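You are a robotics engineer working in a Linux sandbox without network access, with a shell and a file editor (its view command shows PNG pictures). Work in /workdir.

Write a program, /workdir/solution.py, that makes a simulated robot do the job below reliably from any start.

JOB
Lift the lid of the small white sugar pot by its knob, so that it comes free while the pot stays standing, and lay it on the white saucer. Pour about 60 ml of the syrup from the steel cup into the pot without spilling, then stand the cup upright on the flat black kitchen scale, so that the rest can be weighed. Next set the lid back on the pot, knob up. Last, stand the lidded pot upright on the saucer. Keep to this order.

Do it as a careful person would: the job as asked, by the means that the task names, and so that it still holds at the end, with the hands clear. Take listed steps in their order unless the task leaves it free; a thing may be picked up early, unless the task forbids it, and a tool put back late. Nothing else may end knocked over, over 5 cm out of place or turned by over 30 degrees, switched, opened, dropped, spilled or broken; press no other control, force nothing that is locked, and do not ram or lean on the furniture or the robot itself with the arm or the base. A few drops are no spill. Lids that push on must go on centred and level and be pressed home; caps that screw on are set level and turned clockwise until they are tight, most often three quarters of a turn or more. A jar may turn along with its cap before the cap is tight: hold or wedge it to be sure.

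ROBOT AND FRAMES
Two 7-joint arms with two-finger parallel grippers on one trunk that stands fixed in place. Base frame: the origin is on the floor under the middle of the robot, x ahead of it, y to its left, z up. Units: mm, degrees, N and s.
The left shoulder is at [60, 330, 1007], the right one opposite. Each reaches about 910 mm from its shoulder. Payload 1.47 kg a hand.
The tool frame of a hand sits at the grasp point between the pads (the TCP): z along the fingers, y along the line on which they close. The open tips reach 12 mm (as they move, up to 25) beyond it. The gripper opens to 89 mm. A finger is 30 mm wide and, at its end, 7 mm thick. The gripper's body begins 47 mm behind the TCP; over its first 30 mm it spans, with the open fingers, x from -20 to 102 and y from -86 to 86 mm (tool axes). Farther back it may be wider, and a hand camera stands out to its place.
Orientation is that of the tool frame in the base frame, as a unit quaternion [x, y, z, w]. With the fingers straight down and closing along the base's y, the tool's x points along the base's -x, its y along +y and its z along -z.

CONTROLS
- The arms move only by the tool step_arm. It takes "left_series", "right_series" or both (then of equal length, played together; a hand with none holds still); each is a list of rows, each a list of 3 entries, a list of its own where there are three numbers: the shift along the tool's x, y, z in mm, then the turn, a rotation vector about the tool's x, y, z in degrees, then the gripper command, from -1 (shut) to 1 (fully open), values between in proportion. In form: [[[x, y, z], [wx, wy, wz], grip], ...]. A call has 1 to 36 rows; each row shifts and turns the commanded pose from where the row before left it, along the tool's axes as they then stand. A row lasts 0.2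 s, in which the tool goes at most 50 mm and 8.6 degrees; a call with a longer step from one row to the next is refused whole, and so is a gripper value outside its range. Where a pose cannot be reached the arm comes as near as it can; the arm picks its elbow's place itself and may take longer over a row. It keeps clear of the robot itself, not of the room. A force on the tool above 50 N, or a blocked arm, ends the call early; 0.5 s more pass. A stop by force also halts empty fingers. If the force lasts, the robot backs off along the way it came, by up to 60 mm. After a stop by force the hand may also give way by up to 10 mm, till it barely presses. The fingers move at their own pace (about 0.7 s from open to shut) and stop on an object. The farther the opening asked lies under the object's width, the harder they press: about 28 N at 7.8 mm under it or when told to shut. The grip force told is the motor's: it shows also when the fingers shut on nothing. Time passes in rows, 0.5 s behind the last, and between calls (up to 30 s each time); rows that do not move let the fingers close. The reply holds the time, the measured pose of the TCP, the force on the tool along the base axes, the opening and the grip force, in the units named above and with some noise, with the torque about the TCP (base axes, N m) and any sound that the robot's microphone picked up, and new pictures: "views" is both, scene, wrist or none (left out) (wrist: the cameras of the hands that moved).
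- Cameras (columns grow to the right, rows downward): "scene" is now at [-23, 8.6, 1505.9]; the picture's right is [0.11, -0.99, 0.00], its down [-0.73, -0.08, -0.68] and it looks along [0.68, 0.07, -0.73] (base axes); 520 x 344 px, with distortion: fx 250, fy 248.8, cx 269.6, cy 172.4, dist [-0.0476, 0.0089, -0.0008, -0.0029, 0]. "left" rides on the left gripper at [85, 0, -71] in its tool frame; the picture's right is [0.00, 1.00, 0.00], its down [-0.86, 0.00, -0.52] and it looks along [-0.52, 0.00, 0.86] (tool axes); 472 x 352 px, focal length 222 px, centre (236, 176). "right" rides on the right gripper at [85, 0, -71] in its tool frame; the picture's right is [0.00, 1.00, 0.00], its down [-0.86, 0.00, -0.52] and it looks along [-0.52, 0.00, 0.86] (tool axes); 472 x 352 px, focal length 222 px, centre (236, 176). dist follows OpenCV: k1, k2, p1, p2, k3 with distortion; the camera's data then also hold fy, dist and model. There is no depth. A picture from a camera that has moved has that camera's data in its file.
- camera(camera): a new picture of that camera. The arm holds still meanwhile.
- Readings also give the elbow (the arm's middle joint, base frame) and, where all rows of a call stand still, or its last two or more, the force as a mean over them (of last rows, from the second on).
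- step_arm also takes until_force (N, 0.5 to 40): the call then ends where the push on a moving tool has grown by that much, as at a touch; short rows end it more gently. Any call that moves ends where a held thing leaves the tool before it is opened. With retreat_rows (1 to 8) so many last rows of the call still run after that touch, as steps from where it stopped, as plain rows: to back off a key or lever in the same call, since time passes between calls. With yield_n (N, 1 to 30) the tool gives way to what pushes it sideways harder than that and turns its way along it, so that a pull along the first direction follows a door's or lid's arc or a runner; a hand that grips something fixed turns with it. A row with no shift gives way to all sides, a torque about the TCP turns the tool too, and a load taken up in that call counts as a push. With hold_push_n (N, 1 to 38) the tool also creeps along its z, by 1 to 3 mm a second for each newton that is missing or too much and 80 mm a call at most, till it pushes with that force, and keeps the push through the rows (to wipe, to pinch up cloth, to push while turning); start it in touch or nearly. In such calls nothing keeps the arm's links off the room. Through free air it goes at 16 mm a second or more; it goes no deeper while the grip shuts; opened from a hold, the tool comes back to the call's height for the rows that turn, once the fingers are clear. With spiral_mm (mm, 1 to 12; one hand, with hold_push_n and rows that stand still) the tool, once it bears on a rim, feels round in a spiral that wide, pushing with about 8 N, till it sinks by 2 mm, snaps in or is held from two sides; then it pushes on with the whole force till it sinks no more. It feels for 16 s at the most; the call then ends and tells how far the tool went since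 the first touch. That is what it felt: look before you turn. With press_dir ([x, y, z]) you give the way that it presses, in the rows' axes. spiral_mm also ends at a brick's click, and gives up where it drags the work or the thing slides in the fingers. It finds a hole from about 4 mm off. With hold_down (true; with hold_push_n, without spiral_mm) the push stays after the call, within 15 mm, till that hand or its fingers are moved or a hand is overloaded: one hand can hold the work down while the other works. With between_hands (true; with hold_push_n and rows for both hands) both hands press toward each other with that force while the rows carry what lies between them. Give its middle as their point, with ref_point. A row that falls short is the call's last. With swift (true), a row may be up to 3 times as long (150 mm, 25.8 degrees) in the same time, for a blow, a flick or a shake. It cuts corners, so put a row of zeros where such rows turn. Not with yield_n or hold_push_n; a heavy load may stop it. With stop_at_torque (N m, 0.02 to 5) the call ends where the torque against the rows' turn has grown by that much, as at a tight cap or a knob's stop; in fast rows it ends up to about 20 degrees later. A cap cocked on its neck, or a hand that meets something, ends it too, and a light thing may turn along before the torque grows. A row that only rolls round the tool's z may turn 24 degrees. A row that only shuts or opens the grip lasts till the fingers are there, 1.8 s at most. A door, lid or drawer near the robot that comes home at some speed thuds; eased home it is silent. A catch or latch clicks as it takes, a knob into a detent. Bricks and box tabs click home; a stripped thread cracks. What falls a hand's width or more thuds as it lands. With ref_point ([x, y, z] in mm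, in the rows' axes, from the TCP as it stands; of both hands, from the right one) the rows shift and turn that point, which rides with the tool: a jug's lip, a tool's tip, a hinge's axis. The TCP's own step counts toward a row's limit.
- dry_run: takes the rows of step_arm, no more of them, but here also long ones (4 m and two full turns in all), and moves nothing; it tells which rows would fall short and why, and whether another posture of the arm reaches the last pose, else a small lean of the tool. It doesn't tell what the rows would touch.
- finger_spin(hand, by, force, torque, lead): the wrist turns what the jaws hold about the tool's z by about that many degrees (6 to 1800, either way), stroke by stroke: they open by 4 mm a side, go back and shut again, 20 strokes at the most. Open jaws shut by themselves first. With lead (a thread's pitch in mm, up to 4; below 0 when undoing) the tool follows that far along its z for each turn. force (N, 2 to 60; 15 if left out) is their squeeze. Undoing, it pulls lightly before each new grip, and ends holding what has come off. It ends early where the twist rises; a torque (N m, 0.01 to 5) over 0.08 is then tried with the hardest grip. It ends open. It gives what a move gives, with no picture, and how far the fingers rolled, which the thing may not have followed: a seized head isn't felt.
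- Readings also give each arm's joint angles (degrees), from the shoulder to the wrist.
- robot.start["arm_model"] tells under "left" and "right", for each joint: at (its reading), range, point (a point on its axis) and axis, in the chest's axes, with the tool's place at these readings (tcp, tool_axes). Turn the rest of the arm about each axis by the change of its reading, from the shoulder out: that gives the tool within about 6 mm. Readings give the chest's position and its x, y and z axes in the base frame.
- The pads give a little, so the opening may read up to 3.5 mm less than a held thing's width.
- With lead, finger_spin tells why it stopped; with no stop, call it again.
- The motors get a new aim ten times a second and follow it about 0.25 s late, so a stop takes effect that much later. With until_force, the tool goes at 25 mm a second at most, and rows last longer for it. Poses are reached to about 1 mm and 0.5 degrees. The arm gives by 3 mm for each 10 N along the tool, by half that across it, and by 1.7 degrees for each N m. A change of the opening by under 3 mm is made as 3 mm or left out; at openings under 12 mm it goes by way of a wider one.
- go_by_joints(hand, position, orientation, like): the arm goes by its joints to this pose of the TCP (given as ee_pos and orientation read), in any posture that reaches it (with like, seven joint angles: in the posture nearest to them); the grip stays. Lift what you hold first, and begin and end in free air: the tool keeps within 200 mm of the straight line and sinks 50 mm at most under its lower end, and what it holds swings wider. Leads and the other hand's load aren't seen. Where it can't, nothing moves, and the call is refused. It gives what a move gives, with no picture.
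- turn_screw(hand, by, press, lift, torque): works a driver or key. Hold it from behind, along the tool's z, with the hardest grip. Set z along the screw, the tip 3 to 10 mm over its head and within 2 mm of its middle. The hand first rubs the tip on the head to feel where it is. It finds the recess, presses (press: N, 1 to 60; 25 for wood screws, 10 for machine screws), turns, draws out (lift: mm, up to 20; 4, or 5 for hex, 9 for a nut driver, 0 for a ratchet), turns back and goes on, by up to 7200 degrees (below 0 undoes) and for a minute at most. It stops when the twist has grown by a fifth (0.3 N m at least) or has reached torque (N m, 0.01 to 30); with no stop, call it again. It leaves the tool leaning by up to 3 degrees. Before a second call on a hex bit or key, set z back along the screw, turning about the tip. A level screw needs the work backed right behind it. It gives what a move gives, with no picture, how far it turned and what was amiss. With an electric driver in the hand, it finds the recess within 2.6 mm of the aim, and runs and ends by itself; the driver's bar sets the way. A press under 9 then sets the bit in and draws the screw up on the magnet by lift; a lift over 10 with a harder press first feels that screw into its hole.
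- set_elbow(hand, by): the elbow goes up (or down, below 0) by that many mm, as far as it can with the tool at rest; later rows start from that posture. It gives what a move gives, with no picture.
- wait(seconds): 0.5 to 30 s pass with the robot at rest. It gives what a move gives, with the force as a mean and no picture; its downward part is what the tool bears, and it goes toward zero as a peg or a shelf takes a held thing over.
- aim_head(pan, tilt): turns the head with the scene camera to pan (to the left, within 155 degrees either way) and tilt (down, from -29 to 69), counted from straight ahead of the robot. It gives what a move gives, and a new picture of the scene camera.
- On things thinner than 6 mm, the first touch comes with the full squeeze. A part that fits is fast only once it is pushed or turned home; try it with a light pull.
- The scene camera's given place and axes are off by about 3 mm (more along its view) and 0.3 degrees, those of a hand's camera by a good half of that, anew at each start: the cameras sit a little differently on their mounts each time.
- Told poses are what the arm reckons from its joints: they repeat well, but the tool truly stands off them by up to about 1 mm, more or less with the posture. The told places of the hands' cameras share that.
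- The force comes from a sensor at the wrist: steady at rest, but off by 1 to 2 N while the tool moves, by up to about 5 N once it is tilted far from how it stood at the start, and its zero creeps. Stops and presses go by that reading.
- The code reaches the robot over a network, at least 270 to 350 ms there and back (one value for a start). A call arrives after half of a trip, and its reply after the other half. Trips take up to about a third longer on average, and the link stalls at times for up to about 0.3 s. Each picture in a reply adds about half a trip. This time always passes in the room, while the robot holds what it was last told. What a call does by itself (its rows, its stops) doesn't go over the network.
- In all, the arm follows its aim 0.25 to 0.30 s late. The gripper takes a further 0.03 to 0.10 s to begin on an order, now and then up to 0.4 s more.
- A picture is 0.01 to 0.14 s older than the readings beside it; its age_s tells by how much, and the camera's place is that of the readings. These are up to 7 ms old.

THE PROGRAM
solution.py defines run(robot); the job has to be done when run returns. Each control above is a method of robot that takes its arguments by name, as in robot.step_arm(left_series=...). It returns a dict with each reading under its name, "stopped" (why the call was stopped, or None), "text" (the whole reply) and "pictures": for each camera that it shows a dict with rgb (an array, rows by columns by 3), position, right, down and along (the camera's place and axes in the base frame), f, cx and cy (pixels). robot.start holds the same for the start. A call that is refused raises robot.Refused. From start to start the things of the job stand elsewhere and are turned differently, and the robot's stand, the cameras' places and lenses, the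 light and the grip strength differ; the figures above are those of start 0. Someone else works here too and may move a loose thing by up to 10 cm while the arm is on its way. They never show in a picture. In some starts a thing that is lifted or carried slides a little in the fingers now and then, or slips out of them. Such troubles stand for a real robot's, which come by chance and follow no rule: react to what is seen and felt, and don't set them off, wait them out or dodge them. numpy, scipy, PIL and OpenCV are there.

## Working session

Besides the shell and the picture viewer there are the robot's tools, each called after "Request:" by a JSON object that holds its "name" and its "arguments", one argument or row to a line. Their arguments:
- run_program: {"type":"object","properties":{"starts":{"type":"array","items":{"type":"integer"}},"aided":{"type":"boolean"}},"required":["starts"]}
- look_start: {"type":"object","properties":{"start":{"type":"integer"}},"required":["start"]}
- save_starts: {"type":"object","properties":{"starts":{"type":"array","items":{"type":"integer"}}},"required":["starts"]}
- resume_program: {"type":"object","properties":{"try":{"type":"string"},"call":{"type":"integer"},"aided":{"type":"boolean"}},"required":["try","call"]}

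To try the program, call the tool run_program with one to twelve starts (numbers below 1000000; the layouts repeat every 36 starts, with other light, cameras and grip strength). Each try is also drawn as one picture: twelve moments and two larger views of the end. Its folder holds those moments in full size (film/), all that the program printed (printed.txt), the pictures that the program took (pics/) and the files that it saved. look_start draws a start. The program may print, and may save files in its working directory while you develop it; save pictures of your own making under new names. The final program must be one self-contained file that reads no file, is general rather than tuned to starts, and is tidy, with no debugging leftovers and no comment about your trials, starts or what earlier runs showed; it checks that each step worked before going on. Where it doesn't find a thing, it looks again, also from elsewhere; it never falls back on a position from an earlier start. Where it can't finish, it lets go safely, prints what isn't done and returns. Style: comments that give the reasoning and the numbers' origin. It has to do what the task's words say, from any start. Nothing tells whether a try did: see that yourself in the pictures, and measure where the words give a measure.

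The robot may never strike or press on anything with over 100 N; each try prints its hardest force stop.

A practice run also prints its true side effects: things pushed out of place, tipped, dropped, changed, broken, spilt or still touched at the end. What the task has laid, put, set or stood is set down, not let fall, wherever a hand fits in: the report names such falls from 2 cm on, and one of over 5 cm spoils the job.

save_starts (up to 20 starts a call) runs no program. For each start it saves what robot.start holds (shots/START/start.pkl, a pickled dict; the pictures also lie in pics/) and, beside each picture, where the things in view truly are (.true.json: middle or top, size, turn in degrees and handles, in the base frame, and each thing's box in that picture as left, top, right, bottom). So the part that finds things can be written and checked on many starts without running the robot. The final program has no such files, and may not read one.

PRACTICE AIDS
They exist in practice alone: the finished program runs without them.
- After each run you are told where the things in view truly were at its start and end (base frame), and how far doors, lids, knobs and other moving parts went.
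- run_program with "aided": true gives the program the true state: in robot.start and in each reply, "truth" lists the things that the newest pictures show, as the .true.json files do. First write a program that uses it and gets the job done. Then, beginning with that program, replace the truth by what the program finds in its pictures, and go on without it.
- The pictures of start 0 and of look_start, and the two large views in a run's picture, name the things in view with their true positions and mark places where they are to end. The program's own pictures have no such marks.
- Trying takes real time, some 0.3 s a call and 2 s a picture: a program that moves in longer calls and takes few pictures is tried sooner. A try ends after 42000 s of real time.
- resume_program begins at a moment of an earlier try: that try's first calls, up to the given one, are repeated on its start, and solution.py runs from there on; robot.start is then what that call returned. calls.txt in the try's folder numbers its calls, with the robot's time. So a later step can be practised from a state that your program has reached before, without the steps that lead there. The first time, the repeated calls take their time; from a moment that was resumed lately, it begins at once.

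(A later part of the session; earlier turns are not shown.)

Request:
{"name": "run_program", "arguments": {
  "starts": [324,325,326,327,328,329,330,331,332,333,334,335]
}}

```text
start 324: the program ran to its end; ended at 268 s after 133 calls; force stops 0; side effects: none; picture: runs/049_start324/film.png
truly, at the start (base frame, mm): sugar bowl lid middle [580.0, 100.0, 976.0], turned 0.0 degrees; saucer middle [536.0, 367.0, 910.0], turned 99.0 degrees; steel grounds cup middle [531.0, -120.0, 943.0], turned -66.0 degrees; sugar bowl middle [580.0, 100.0, 932.0], turned 0.0 degrees; kitchen scale pan top [512.0, -270.0, 918.0], turned 90.0 degrees; kitchen scale middle [530.0, -270.0, 909.0], turned 90.0 degrees
truly, at the end (base frame, mm): sugar bowl lid middle [538.0, 367.0, 982.0], turned 28.0 degrees; saucer middle [536.0, 367.0, 910.0], turned 99.0 degrees; steel grounds cup middle [512.0, -270.0, 961.0], turned -46.0 degrees; sugar bowl middle [539.0, 367.0, 939.0], turned 28.0 degrees; kitchen scale pan top [512.0, -270.0, 918.0], turned 90.0 degrees; kitchen scale middle [530.0, -270.0, 909.0], turned 90.0 degrees
truly, parts that move: kitchen scale tare button slides from 0 (shut) to 2 (open) mm: -0 at the start, -0 to -0 on the way, -0 at the end; top near back drawers near drawer slides from 0 (shut) to 475 (open) mm: 0 at the start, 0 to 0 on the way, 0 at the end; second near back drawers near drawer slides from 0 (shut) to 475 (open) mm: 0 at the start, 0 to 0 on the way, 0 at the end
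Done, with about 62 ml poured.

start 325: the program ran to its end; ended at 341 s after 168 calls; force stops 0; side effects: none; picture: runs/049_start325/film.png
truly, at the start (base frame, mm): sugar bowl lid middle [680.0, 190.0, 976.0], turned 0.0 degrees; saucer middle [775.0, 383.0, 910.0], turned -154.0 degrees; steel grounds cup middle [574.0, 137.0, 943.0], turned -92.0 degrees; sugar bowl middle [680.0, 190.0, 932.0], turned 0.0 degrees; kitchen scale pan top [612.0, -180.0, 918.0], turned 90.0 degrees; kitchen scale middle [630.0, -180.0, 909.0], turned 90.0 degrees; kitchen scale tare button middle [716.0, -125.0, 919.0], slid to -0.0 (shut 0.0, open 2.0)
truly, at the end (base frame, mm): sugar bowl lid middle [773.0, 382.0, 982.0], turned 17.0 degrees; saucer middle [775.0, 383.0, 910.0], turned -155.0 degrees; steel grounds cup middle [612.0, -180.0, 961.0], turned -120.0 degrees; sugar bowl middle [773.0, 382.0, 939.0], turned 17.0 degrees; kitchen scale pan top [612.0, -180.0, 918.0], turned 90.0 degrees
truly, parts that move: kitchen scale tare button slides from 0 (shut) to 2 (open) mm: -0 at the start, -0 to -0 on the way, -0 at the end; top near back drawers near drawer slides from 0 (shut) to 475 (open) mm: 0 at the start, 0 to 0 on the way, 0 at the end; second near back drawers near drawer slides from 0 (shut) to 475 (open) mm: 0 at the start, 0 to 0 on the way, 0 at the end
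Trouble: the syrup's level can't be read
Done, with about 63 ml poured.

start 326: the program ran to its end; ended at 251 s after 123 calls; force stops 0; side effects: none; picture: runs/049_start326/film.png
truly, at the start (base frame, mm): sugar bowl lid middle [680.0, 250.0, 976.0], turned 0.0 degrees; saucer middle [628.0, 417.0, 910.0], turned 43.0 degrees; steel grounds cup middle [476.0, 187.0, 943.0], turned 145.0 degrees; sugar bowl middle [680.0, 250.0, 932.0], turned 0.0 degrees; kitchen scale pan top [612.0, -120.0, 918.0], turned 90.0 degrees; kitchen scale middle [630.0, -120.0, 909.0], turned 90.0 degrees
truly, at the end (base frame, mm): sugar bowl lid middle [630.0, 418.0, 982.0], turned 17.0 degrees; saucer middle [628.0, 417.0, 910.0], turned 43.0 degrees; steel grounds cup middle [614.0, -121.0, 961.0], turned 124.0 degrees; sugar bowl middle [629.0, 417.0, 939.0], turned 17.0 degrees; kitchen scale pan top [612.0, -120.0, 918.0], turned 90.0 degrees
truly, parts that move: kitchen scale tare button slides from 0 (shut) to 2 (open) mm: -0 at the start, -0 to -0 on the way, -0 at the end; top near back drawers near drawer slides from 0 (shut) to 475 (open) mm: 0 at the start, 0 to 0 on the way, 0 at the end; second near back drawers near drawer slides from 0 (shut) to 475 (open) mm: 0 at the start, 0 to 0 on the way, 0 at the end
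Done, with about 57 ml poured.

start 327: the program ran to its end; ended at 273 s after 134 calls; force stops 0; side effects: none; picture: runs/049_start327/film.png
truly, at the start (base frame, mm): sugar bowl lid middle [581.0, 100.0, 976.0], turned 0.0 degrees; saucer middle [565.0, 386.0, 910.0], turned 4.0 degrees; steel grounds cup middle [481.0, -86.0, 943.0], turned -27.0 degrees; sugar bowl middle [581.0, 100.0, 932.0], turned 0.0 degrees; kitchen scale pan top [513.0, -270.0, 918.0], turned 90.0 degrees; kitchen scale middle [531.0, -270.0, 909.0], turned 90.0 degrees; kitchen scale tare button middle [617.0, -215.0, 919.0], slid to -0.0 (shut 0.0, open 2.0)
truly, at the end (base frame, mm): sugar bowl lid middle [565.0, 385.0, 982.0], turned 29.0 degrees; saucer middle [565.0, 386.0, 910.0], turned 4.0 degrees; steel grounds cup middle [513.0, -270.0, 961.0], turned -35.0 degrees; sugar bowl middle [566.0, 385.0, 939.0], turned 30.0 degrees; kitchen scale pan top [513.0, -270.0, 918.0], turned 90.0 degrees; kitchen scale middle [531.0, -270.0, 909.0], turned 90.0 degrees
truly, parts that move: kitchen scale tare button slides from 0 (shut) to 2 (open) mm: -0 at the start, -0 to -0 on the way, -0 at the end; top near back drawers near drawer slides from 0 (shut) to 475 (open) mm: 0 at the start, 0 to 0 on the way, 0 at the end; second near back drawers near drawer slides from 0 (shut) to 475 (open) mm: 0 at the start, 0 to 0 on the way, 0 at the end
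Done, with about 57 ml poured.

start 328: the program ran to its end; ended at 226 s after 120 calls; force stops 0; side effects: none; picture: runs/049_start328/film.png
truly, at the start (base frame, mm): sugar bowl lid middle [680.0, 303.0, 976.0], turned 0.0 degrees; saucer middle [520.0, 378.0, 910.0], turned 8.0 degrees; steel grounds cup middle [629.0, 135.0, 943.0], turned 73.0 degrees; sugar bowl middle [680.0, 303.0, 932.0], turned 0.0 degrees; kitchen scale pan top [612.0, -67.0, 918.0], turned 90.0 degrees; kitchen scale middle [630.0, -67.0, 909.0], turned 90.0 degrees
truly, at the end (base frame, mm): sugar bowl lid middle [521.0, 378.0, 982.0], turned 7.0 degrees; saucer middle [520.0, 378.0, 910.0], turned 8.0 degrees; steel grounds cup middle [611.0, -67.0, 961.0], turned 56.0 degrees; sugar bowl middle [521.0, 379.0, 939.0], turned 8.0 degrees; kitchen scale pan top [612.0, -67.0, 918.0], turned 90.0 degrees
truly, parts that move: kitchen scale tare button slides from 0 (shut) to 2 (open) mm: -0 at the start, -0 to -0 on the way, -0 at the end; top near back drawers near drawer slides from 0 (shut) to 475 (open) mm: 0 at the start, 0 to 0 on the way, 0 at the end; second near back drawers near drawer slides from 0 (shut) to 475 (open) mm: 0 at the start, 0 to 0 on the way, 0 at the end
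Done, with about 58 ml poured.

start 329: the program ran to its end; ended at 265 s after 133 calls; force stops 0; side effects: none; picture: runs/049_start329/film.png
truly, at the start (base frame, mm): sugar bowl lid middle [565.0, 50.0, 976.0], turned 0.0 degrees; saucer middle [487.0, 335.0, 910.0], turned 157.0 degrees; steel grounds cup middle [460.0, -130.0, 943.0], turned -43.0 degrees; sugar bowl middle [565.0, 50.0, 932.0], turned 0.0 degrees; kitchen scale pan top [497.0, -320.0, 918.0], turned 90.0 degrees; kitchen scale middle [515.0, -320.0, 909.0], turned 90.0 degrees; kitchen scale tare button middle [601.0, -265.0, 919.0], slid to -0.0 (shut 0.0, open 2.0)
truly, at the end (base frame, mm): sugar bowl lid middle [485.0, 335.0, 982.0], turned 30.0 degrees; saucer middle [487.0, 335.0, 910.0], turned 157.0 degrees; steel grounds cup middle [497.0, -319.0, 961.0], turned -55.0 degrees; sugar bowl middle [485.0, 334.0, 939.0], turned 30.0 degrees; kitchen scale pan top [497.0, -320.0, 918.0], turned 90.0 degrees; kitchen scale middle [515.0, -320.0, 909.0], turned 90.0 degrees; kitchen scale tare button middle [601.0, -265.0, 919.0], slid to -0.0 (shut 0.0, open 2.0)
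truly, parts that move: kitchen scale tare button slides from 0 (shut) to 2 (open) mm: -0 at the start, -0 to -0 on the way, -0 at the end; top near back drawers near drawer slides from 0 (shut) to 475 (open) mm: 0 at the start, 0 to 0 on the way, 0 at the end; second near back drawers near drawer slides from 0 (shut) to 475 (open) mm: 0 at the start, 0 to 0 on the way, 0 at the end
Done, with about 63 ml poured.

start 330: the program ran to its end; ended at 277 s after 143 calls; force stops 0; side effects: none; picture: runs/049_start330/film.png
truly, at the start (base frame, mm): sugar bowl lid middle [581.0, 100.0, 976.0], turned 0.0 degrees; saucer middle [680.0, 280.0, 910.0], turned -33.0 degrees; steel grounds cup middle [752.0, -100.0, 943.0], turned 115.0 degrees; sugar bowl middle [581.0, 100.0, 932.0], turned 0.0 degrees; kitchen scale pan top [513.0, -270.0, 918.0], turned 90.0 degrees; kitchen scale middle [531.0, -270.0, 909.0], turned 90.0 degrees
truly, at the end (base frame, mm): sugar bowl lid middle [681.0, 280.0, 982.0], turned 18.0 degrees; saucer middle [680.0, 280.0, 910.0], turned -33.0 degrees; steel grounds cup middle [513.0, -269.0, 961.0], turned 97.0 degrees; sugar bowl middle [680.0, 281.0, 939.0], turned 18.0 degrees; kitchen scale pan top [513.0, -270.0, 918.0], turned 90.0 degrees; kitchen scale middle [531.0, -270.0, 909.0], turned 90.0 degrees
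truly, parts that move: kitchen scale tare button slides from 0 (shut) to 2 (open) mm: -0 at the start, -0 to -0 on the way, -0 at the end; top near back drawers near drawer slides from 0 (shut) to 475 (open) mm: 0 at the start, 0 to 0 on the way, 0 at the end; second near back drawers near drawer slides from 0 (shut) to 475 (open) mm: 0 at the start, 0 to 0 on the way, 0 at the end
Done, with about 59 ml poured.

start 331: the program ran to its end; ended at 296 s after 147 calls; force stops 0; side effects: none; picture: runs/049_start331/film.png
truly, at the start (base frame, mm): sugar bowl lid middle [555.0, 150.0, 976.0], turned 0.0 degrees; saucer middle [610.0, 362.0, 910.0], turned 102.0 degrees; steel grounds cup middle [693.0, 92.0, 943.0], turned 27.0 degrees; sugar bowl middle [555.0, 150.0, 932.0], turned 0.0 degrees; kitchen scale pan top [487.0, -220.0, 918.0], turned 90.0 degrees; kitchen scale middle [505.0, -220.0, 909.0], turned 90.0 degrees
truly, at the end (base frame, mm): sugar bowl lid middle [610.0, 363.0, 982.0], turned 20.0 degrees; saucer middle [610.0, 362.0, 910.0], turned 102.0 degrees; steel grounds cup middle [489.0, -220.0, 961.0], turned -2.0 degrees; sugar bowl middle [611.0, 363.0, 939.0], turned 22.0 degrees; kitchen scale pan top [487.0, -220.0, 918.0], turned 90.0 degrees; kitchen scale middle [505.0, -220.0, 909.0], turned 90.0 degrees
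truly, parts that move: kitchen scale tare button slides from 0 (shut) to 2 (open) mm: -0 at the start, -0 to -0 on the way, -0 at the end; top near back drawers near drawer slides from 0 (shut) to 475 (open) mm: 0 at the start, 0 to 0 on the way, 0 at the end; second near back drawers near drawer slides from 0 (shut) to 475 (open) mm: 0 at the start, 0 to 0 on the way, 0 at the end
Done, with about 62 ml poured.

start 332: the program ran to its end; ended at 244 s after 123 calls; force stops 0; side effects: none; picture: runs/049_start332/film.png
truly, at the start (base frame, mm): sugar bowl lid middle [680.0, 289.0, 976.0], turned 0.0 degrees; saucer middle [728.0, 576.0, 910.0], turned -59.0 degrees; steel grounds cup middle [638.0, 118.0, 943.0], turned 107.0 degrees; sugar bowl middle [680.0, 289.0, 932.0], turned 0.0 degrees; kitchen scale pan top [612.0, -81.0, 918.0], turned 90.0 degrees; kitchen scale middle [630.0, -81.0, 909.0], turned 90.0 degrees; kitchen scale tare button middle [716.0, -26.0, 919.0], slid to -0.0 (shut 0.0, open 2.0)
truly, at the end (base frame, mm): sugar bowl lid middle [729.0, 577.0, 982.0], turned 25.0 degrees; saucer middle [728.0, 576.0, 910.0], turned -59.0 degrees; steel grounds cup middle [613.0, -82.0, 961.0], turned 90.0 degrees; sugar bowl middle [729.0, 577.0, 939.0], turned 24.0 degrees; kitchen scale pan top [612.0, -81.0, 918.0], turned 90.0 degrees
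truly, parts that move: kitchen scale tare button slides from 0 (shut) to 2 (open) mm: -0 at the start, -0 to -0 on the way, -0 at the end; top near back drawers near drawer slides from 0 (shut) to 475 (open) mm: 0 at the start, 0 to 0 on the way, 0 at the end; second near back drawers near drawer slides from 0 (shut) to 475 (open) mm: 0 at the start, 0 to 0 on the way, 0 at the end
Done, with about 60 ml poured.

start 333: the program ran to its end; ended at 251 s after 129 calls; force stops 0; side effects: none; picture: runs/049_start333/film.png
truly, at the start (base frame, mm): sugar bowl lid middle [777.0, 50.0, 976.0], turned 0.0 degrees; saucer middle [839.0, 217.0, 910.0], turned -89.0 degrees; steel grounds cup middle [843.0, -49.0, 943.0], turned -9.0 degrees; sugar bowl middle [777.0, 50.0, 932.0], turned 0.0 degrees; kitchen scale pan top [709.0, -320.0, 918.0], turned 90.0 degrees
truly, at the end (base frame, mm): sugar bowl lid middle [840.0, 217.0, 982.0], turned 13.0 degrees; saucer middle [839.0, 217.0, 910.0], turned -89.0 degrees; steel grounds cup middle [709.0, -319.0, 961.0], turned -44.0 degrees; sugar bowl middle [839.0, 217.0, 939.0], turned 13.0 degrees; kitchen scale pan top [709.0, -320.0, 918.0], turned 90.0 degrees
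truly, parts that move: top near back drawers near drawer slides from 0 (shut) to 475 (open) mm: 0 at the start, 0 to 0 on the way, 0 at the end; kitchen scale tare button slides from 0 (shut) to 2 (open) mm: -0 at the start, -0 to -0 on the way, -0 at the end; second near back drawers near drawer slides from 0 (shut) to 475 (open) mm: 0 at the start, 0 to 0 on the way, 0 at the end
Done, with about 58 ml poured.

start 334: the program ran to its end; ended at 305 s after 151 calls; force stops 0; side effects: none; picture: runs/049_start334/film.png
truly, at the start (base frame, mm): sugar bowl lid middle [760.0, 100.0, 976.0], turned 0.0 degrees; saucer middle [775.0, 418.0, 910.0], turned -158.0 degrees; steel grounds cup middle [711.0, -94.0, 943.0], turned 129.0 degrees; sugar bowl middle [760.0, 100.0, 932.0], turned 0.0 degrees; kitchen scale pan top [692.0, -270.0, 918.0], turned 90.0 degrees
truly, at the end (base frame, mm): sugar bowl lid middle [776.0, 418.0, 982.0], turned 24.0 degrees; saucer middle [775.0, 418.0, 910.0], turned -158.0 degrees; steel grounds cup middle [690.0, -270.0, 961.0], turned 135.0 degrees; sugar bowl middle [777.0, 418.0, 939.0], turned 25.0 degrees; kitchen scale pan top [692.0, -270.0, 918.0], turned 90.0 degrees
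truly, parts that move: kitchen scale tare button slides from 0 (shut) to 2 (open) mm: -0 at the start, -0 to -0 on the way, -0 at the end; top near back drawers near drawer slides from 0 (shut) to 475 (open) mm: 0 at the start, 0 to 0 on the way, 0 at the end; second near back drawers near drawer slides from 0 (shut) to 475 (open) mm: 0 at the start, 0 to 0 on the way, 0 at the end
Done, with about 59 ml poured.

start 335: the program ran to its end; ended at 251 s after 130 calls; force stops 0; side effects: none; picture: runs/049_start335/film.png
truly, at the start (base frame, mm): sugar bowl lid middle [680.0, 25.0, 976.0], turned 0.0 degrees; saucer middle [553.0, 254.0, 910.0], turned -174.0 degrees; steel grounds cup middle [685.0, -102.0, 943.0], turned -40.0 degrees; sugar bowl middle [680.0, 25.0, 932.0], turned 0.0 degrees; kitchen scale pan top [612.0, -345.0, 918.0], turned 90.0 degrees
truly, at the end (base frame, mm): sugar bowl lid middle [554.0, 254.0, 982.0], turned 18.0 degrees; saucer middle [553.0, 254.0, 910.0], turned -174.0 degrees; steel grounds cup middle [611.0, -345.0, 961.0], turned -61.0 degrees; sugar bowl middle [555.0, 254.0, 939.0], turned 18.0 degrees; kitchen scale pan top [612.0, -345.0, 918.0], turned 90.0 degrees; kitchen scale middle [630.0, -345.0, 909.0], turned 90.0 degrees
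truly, parts that move: kitchen scale tare button slides from 0 (shut) to 2 (open) mm: -0 at the start, -0 to -0 on the way, -0 at the end; top near back drawers near drawer slides from 0 (shut) to 475 (open) mm: 0 at the start, 0 to 0 on the way, 0 at the end; second near back drawers near drawer slides from 0 (shut) to 475 (open) mm: 0 at the start, 0 to 0 on the way, 0 at the end
Done, with about 57 ml poured.
```

```bash
cd /workdir && md5sum solution.py dev/solution_v30.py && cat dev/disp2.py && ls runs | tail -40
```

```text
f9848c8b9a7e7367c62e5b4189369be5  solution.py
f9848c8b9a7e7367c62e5b4189369be5  dev/solution_v30.py
# display crops for clean runs
from recs import *
import sys,re
from multiprocessing import Pool
def one(d):
    files=[f for f in sorted(glob.glob(d+'/pics/*.png'),key=lambda f:int(f.split('/')[-1].split('_')[0])) if '/000_' not in f]
    p=search([View(load(f)) for f in files[:3]],SCALE,np.array([520.,130,900]),620,3)[0][1]
    best=None
    for f in files[3:]:
        if 'scene' in f: continue
        pic=load(f); v=View.__new__(View); v.picture=pic; v.axes=np.array([pic['right'],pic['down'],pic['along']]); v.eye=np.array(pic['position'])
        if np.linalg.norm(v.project(p[:3]+18*UP)-[236,170])<75 and v.eye[2]>1130: best=f
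    v=View(load(best)); p=max((settle(v,SCALE,p+[0,0,0,a,0,0],10) for a in (0,180)),key=lambda r:r[1])[0]
    c=p[:3]+18*UP; a=toward(p[3]); b=np.cross(UP,a)
    u,w=np.meshgrid(np.arange(-45,45,.5),np.arange(-18,18,.5))
    im=sample(load(best),c+(DISPLAY_AT+w[...,None])*a+u[...,None]*b)
    im=np.clip(im*(200/np.percentile(im,90)),0,255).astype(np.uint8)
    t=re.findall(r'about (\d+)',open(d+'/printed.txt').read())
    im=np.pad(im,((16,0),(0,4),(0,0))).copy(); cv2.putText(im,f"{d.split('start')[-1]}: says {t}",(2,12),0,.45,(0,255,0)); return im
with Pool(4) as P: ims=P.map(one,sorted(glob.glob('/workdir/runs/'+sys.argv[1])))
while len(ims)%6: ims.append(0*ims[0])
save(np.vstack([np.hstack(ims[i:i+6]) for i in range(0,len(ims),6)]))
043_start84
044_start84
045_start84
046_start84
047_start300
047_start301
047_start302
047_start303
047_start304
047_start305
047_start306
047_start307
047_start308
047_start309
047_start310
047_start311
048_start312
048_start313
048_start314
048_start315
048_start316
048_start317
048_start318
048_start319
048_start320
048_start321
048_start322
048_start323
049_start324
049_start325
049_start326
049_start327
049_start328
049_start329
049_start330
049_start331
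049_start332
049_start333
049_start334
049_start335
```

```bash
cd /workdir/dev && python3 disp2.py '04[89]_*' ; ls -la /tmp/a.png
```

```text
-rw-r--r-- 1 agent agent 436671 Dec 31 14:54 /tmp/a.png
```

View /tmp/a.png

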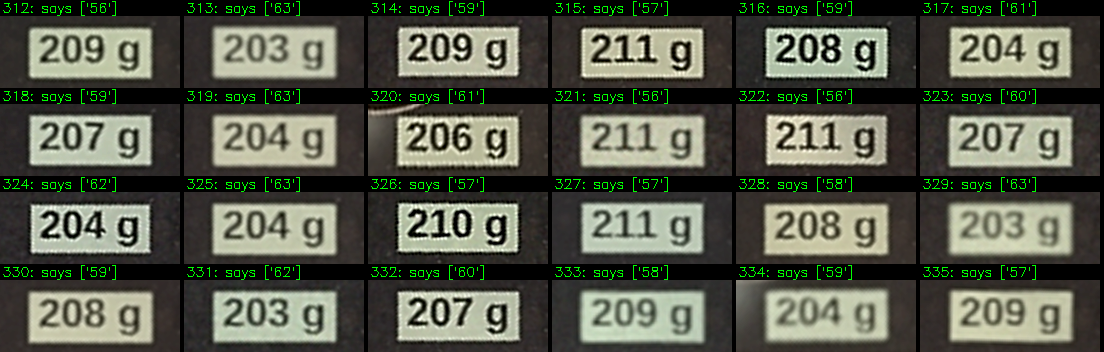

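View /workdir/runs/049_start325/film.png

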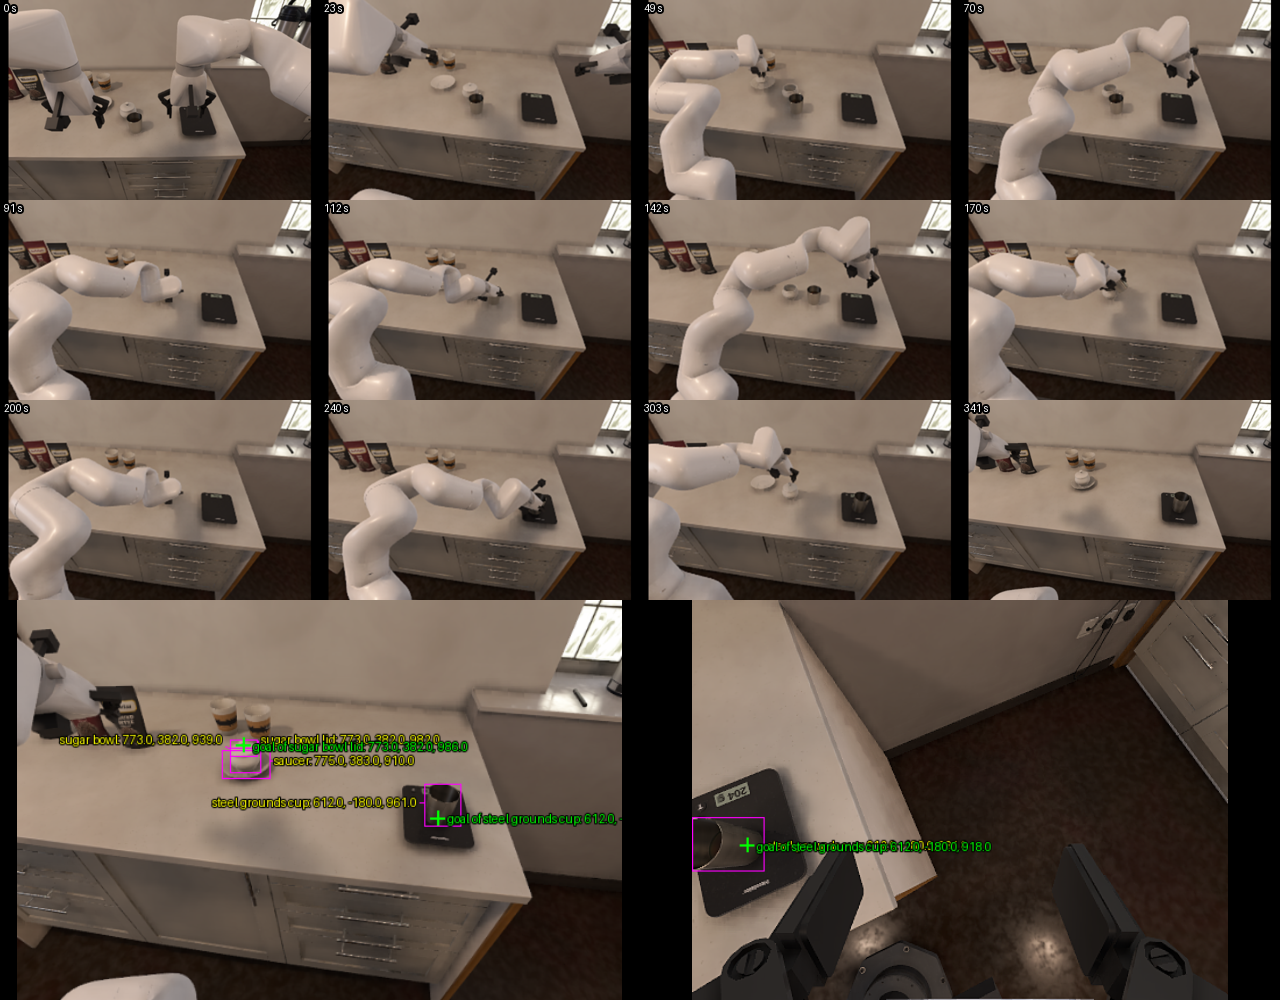

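```bash
cd /workdir/runs; for d in 04[789]_*; do echo "$d: $(tr '\n' '|' < $d/printed.txt)"; done; cat 049_start325/calls.txt | cut -c1-160 | head -120
```

```text
047_start300: Done, with about 58 ml poured.|
047_start301: Done, with about 57 ml poured.|
047_start302: Trouble: the lid slipped out of the fingers|Done, with about 59 ml poured.|
047_start303: Done, with about 61 ml poured.|
047_start304: Done, with about 59 ml poured.|
047_start305: Done, with about 60 ml poured.|
047_start306: Done, with about 61 ml poured.|
047_start307: Done, with about 61 ml poured.|
047_start308: Done, with about 57 ml poured.|
047_start309: Done, with about 59 ml poured.|
047_start310: Done, with about 56 ml poured.|
047_start311: Done, with about 58 ml poured.|
048_start312: Done, with about 56 ml poured.|
048_start313: Done, with about 63 ml poured.|
048_start314: Done, with about 59 ml poured.|
048_start315: Done, with about 57 ml poured.|
048_start316: Done, with about 59 ml poured.|
048_start317: Done, with about 61 ml poured.|
048_start318: Done, with about 59 ml poured.|
048_start319: Done, with about 63 ml poured.|
048_start320: Done, with about 61 ml poured.|
048_start321: Done, with about 56 ml poured.|
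048_start322: Done, with about 56 ml poured.|
048_start323: Done, with about 60 ml poured.|
049_start324: Done, with about 62 ml poured.|
049_start325: Trouble: the syrup's level can't be read|Done, with about 63 ml poured.|
049_start326: Done, with about 57 ml poured.|
049_start327: Done, with about 57 ml poured.|
049_start328: Done, with about 58 ml poured.|
049_start329: Done, with about 63 ml poured.|
049_start330: Done, with about 59 ml poured.|
049_start331: Done, with about 62 ml poured.|
049_start332: Done, with about 60 ml poured.|
049_start333: Done, with about 58 ml poured.|
049_start334: Done, with about 59 ml poured.|
049_start335: Done, with about 57 ml poured.|
1 3.6 s go_by_joints
2 7.4 s go_by_joints
3 8.6 s step_arm
4 9.8 s step_arm
5 11.2 s aim_head
6 11.8 s camera
7 12.6 s camera
8 22.6 s dry_run
9 25.2 s step_arm
10 28.5 s step_arm
11 28.8 s camera
12 29.7 s dry_run
13 32.4 s step_arm
14 32.7 s camera
15 35.2 s step_arm
16 35.6 s camera
17 39.4 s step_arm
18 39.7 s camera
19 41.1 s step_arm
20 43.0 s step_arm
21 44.7 s step_arm
22 48.9 s step_arm
23 49.2 s camera
24 50.7 s step_arm
25 55.8 s step_arm
26 57.8 s step_arm
27 59.9 s step_arm
28 62.0 s step_arm
29 62.4 s camera
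30 65.1 s step_arm
31 65.5 s camera
32 66.8 s dry_run
33 70.0 s step_arm
34 70.6 s camera
35 71.6 s dry_run
36 74.9 s step_arm
37 75.3 s camera
38 77.7 s step_arm
39 78.1 s camera
40 82.2 s step_arm
41 82.6 s camera
42 84.7 s step_arm
43 86.6 s step_arm
44 87.0 s dry_run
45 90.7 s step_arm
46 91.1 s camera
47 93.7 s wait
48 94.1 s camera
49 96.8 s step_arm
50 99.1 s wait
51 99.5 s camera
52 103.1 s wait
53 103.6 s camera
54 107.2 s wait
55 107.6 s camera
56 112.0 s step_arm
57 113.5 s step_arm
58 115.1 s step_arm
59 117.2 s step_arm
60 119.5 s step_arm
61 122.6 s step_arm
62 126.7 s go_by_joints
63 130.0 s step_arm
64 130.3 s camera
65 134.6 s step_arm
66 135.7 s dry_run
67 140.6 s step_arm
68 140.9 s camera
69 141.9 s dry_run
70 144.8 s step_arm
71 145.2 s camera
72 147.4 s step_arm
73 147.8 s camera
74 151.9 s step_arm
75 152.3 s camera
76 153.8 s step_arm
77 155.5 s step_arm
78 157.2 s step_arm
79 157.7 s dry_run
80 161.0 s step_arm
81 161.4 s camera
82 164.1 s wait
83 164.4 s camera
84 170.0 s step_arm
85 170.4 s camera
86 174.4 s step_arm
87 174.8 s camera
88 176.8 s step_arm
89 177.1 s camera
90 179.1 s step_arm
91 179.6 s camera
92 181.6 s step_arm
93 181.9 s camera
94 183.9 s step_arm
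95 188.8 s wait
96 191.3 s step_arm
97 193.7 s wait
98 197.9 s step_arm
99 200.2 s wait
100 200.6 s camera
101 207.4 s step_arm
102 207.8 s camera
103 211.7 s step_arm
104 216.6 s wait
105 218.8 s step_arm
106 221.1 s wait
107 226.0 s step_arm
108 228.4 s wait
109 228.8 s camera
110 231.5 s set_elbow
111 236.7 s step_arm
112 237.1 s camera
113 239.7 s wait
114 240.1 s camera
115 243.5 s step_arm
116 247.1 s step_arm
117 248.6 s step_arm
118 250.7 s step_arm
119 252.8 s step_arm
120 254.9 s step_arm
```

```bash
cd /workdir && python3 -m py_compile solution.py && wc -l solution.py && sed -n 1,40p solution.py && echo ---- && grep -nEi 'truth|open\(|pickle|imwrite|imread|\.save|debug|trial|start [0-9]|earlier run|TODO' solution.py; ls runs/047_start302
```

```text
1523 solution.py
"""Lid off the sugar pot, 60 ml of syrup in, cup on the scale, lid on, pot on the saucer.

Things are found by matching their known outlines to the edges in the pictures: first roughly
with the head camera and both hand cameras, then again from close by before every grasp and
every setting down, since they may be moved meanwhile. The syrup is metered by geometry: the
hand's camera reads the level in the held cup, and the cup is tilted to the angle at which it
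can keep only the wanted rest.

Units are mm, degrees, N and ml, in the base frame unless said otherwise. The sizes of the
things were measured in calibrated pictures; those of the hand and arm are from the data sheet.
"""
import copy
import itertools

import cv2
import numpy as np
from scipy.spatial.transform import Rotation, Slerp

UP = np.array([0.0, 0.0, 1.0])
FLAT = np.array([1.0, 1.0, 0.0])

# The things. Heights count from a thing's foot.
COUNTER_Z = 900.0
POT_HEIGHT, POT_RIM_R, POT_MOUTH_R = 65.0, 39.2, 35.2
POT_BELLY_R, POT_BELLY_Z = 44.5, 30.0
LID_R, LID_EDGE_Z = 39.2, 9.0        # the lid's foot is its flange, which sinks into the pot
KNOB_R, KNOB_Z, KNOB_WIDTH = 9.2, 32.0, 19.5
LID_HEIGHT = 36.0
LID_ON_POT, LID_ON_SAUCER = 58.0, 6.0    # height of the lid's foot over that of its support
SAUCER_R, SAUCER_HEIGHT, WELL_Z = 75.0, 19.5, 5.0
CUP_HEIGHT, CUP_R = 85.0, 36.8
SCALE_LENGTH, SCALE_WIDTH, SCALE_HEIGHT, SCALE_CORNER = 217.0, 167.0, 18.0, 20.0
DISPLAY_AT, PAN_AT = 86.0, -18.0     # along the scale from its middle
DISPLAY_SIZE = 25.6, 62.0

# The hand, in the tool frame.
OPEN = 88.8
CAMERA_AT = np.array([85.0, 0.0, -71.0])
CAMERA_AXES = np.array([[0, 1, 0], [-0.855, 0, -0.5185], [-0.5185, 0, 0.855]])

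----
425:def looks_open(view, pot, slack=0):
853:            if (name, twin) != ("lid", "pot") or looks_open(view, self.poses["pot"]):
1273:        if not looks_open(self.look_at(hand, "pot"), self.things.poses["pot"]):
1296:        if self.things.spot(view, "pot") is None or looks_open(view, self.things.poses["pot"]):
1412:                and looks_open(view, self.things.poses["pot"], 4))
calls.txt
film
film.png
pics
printed.txt
solution.py
```

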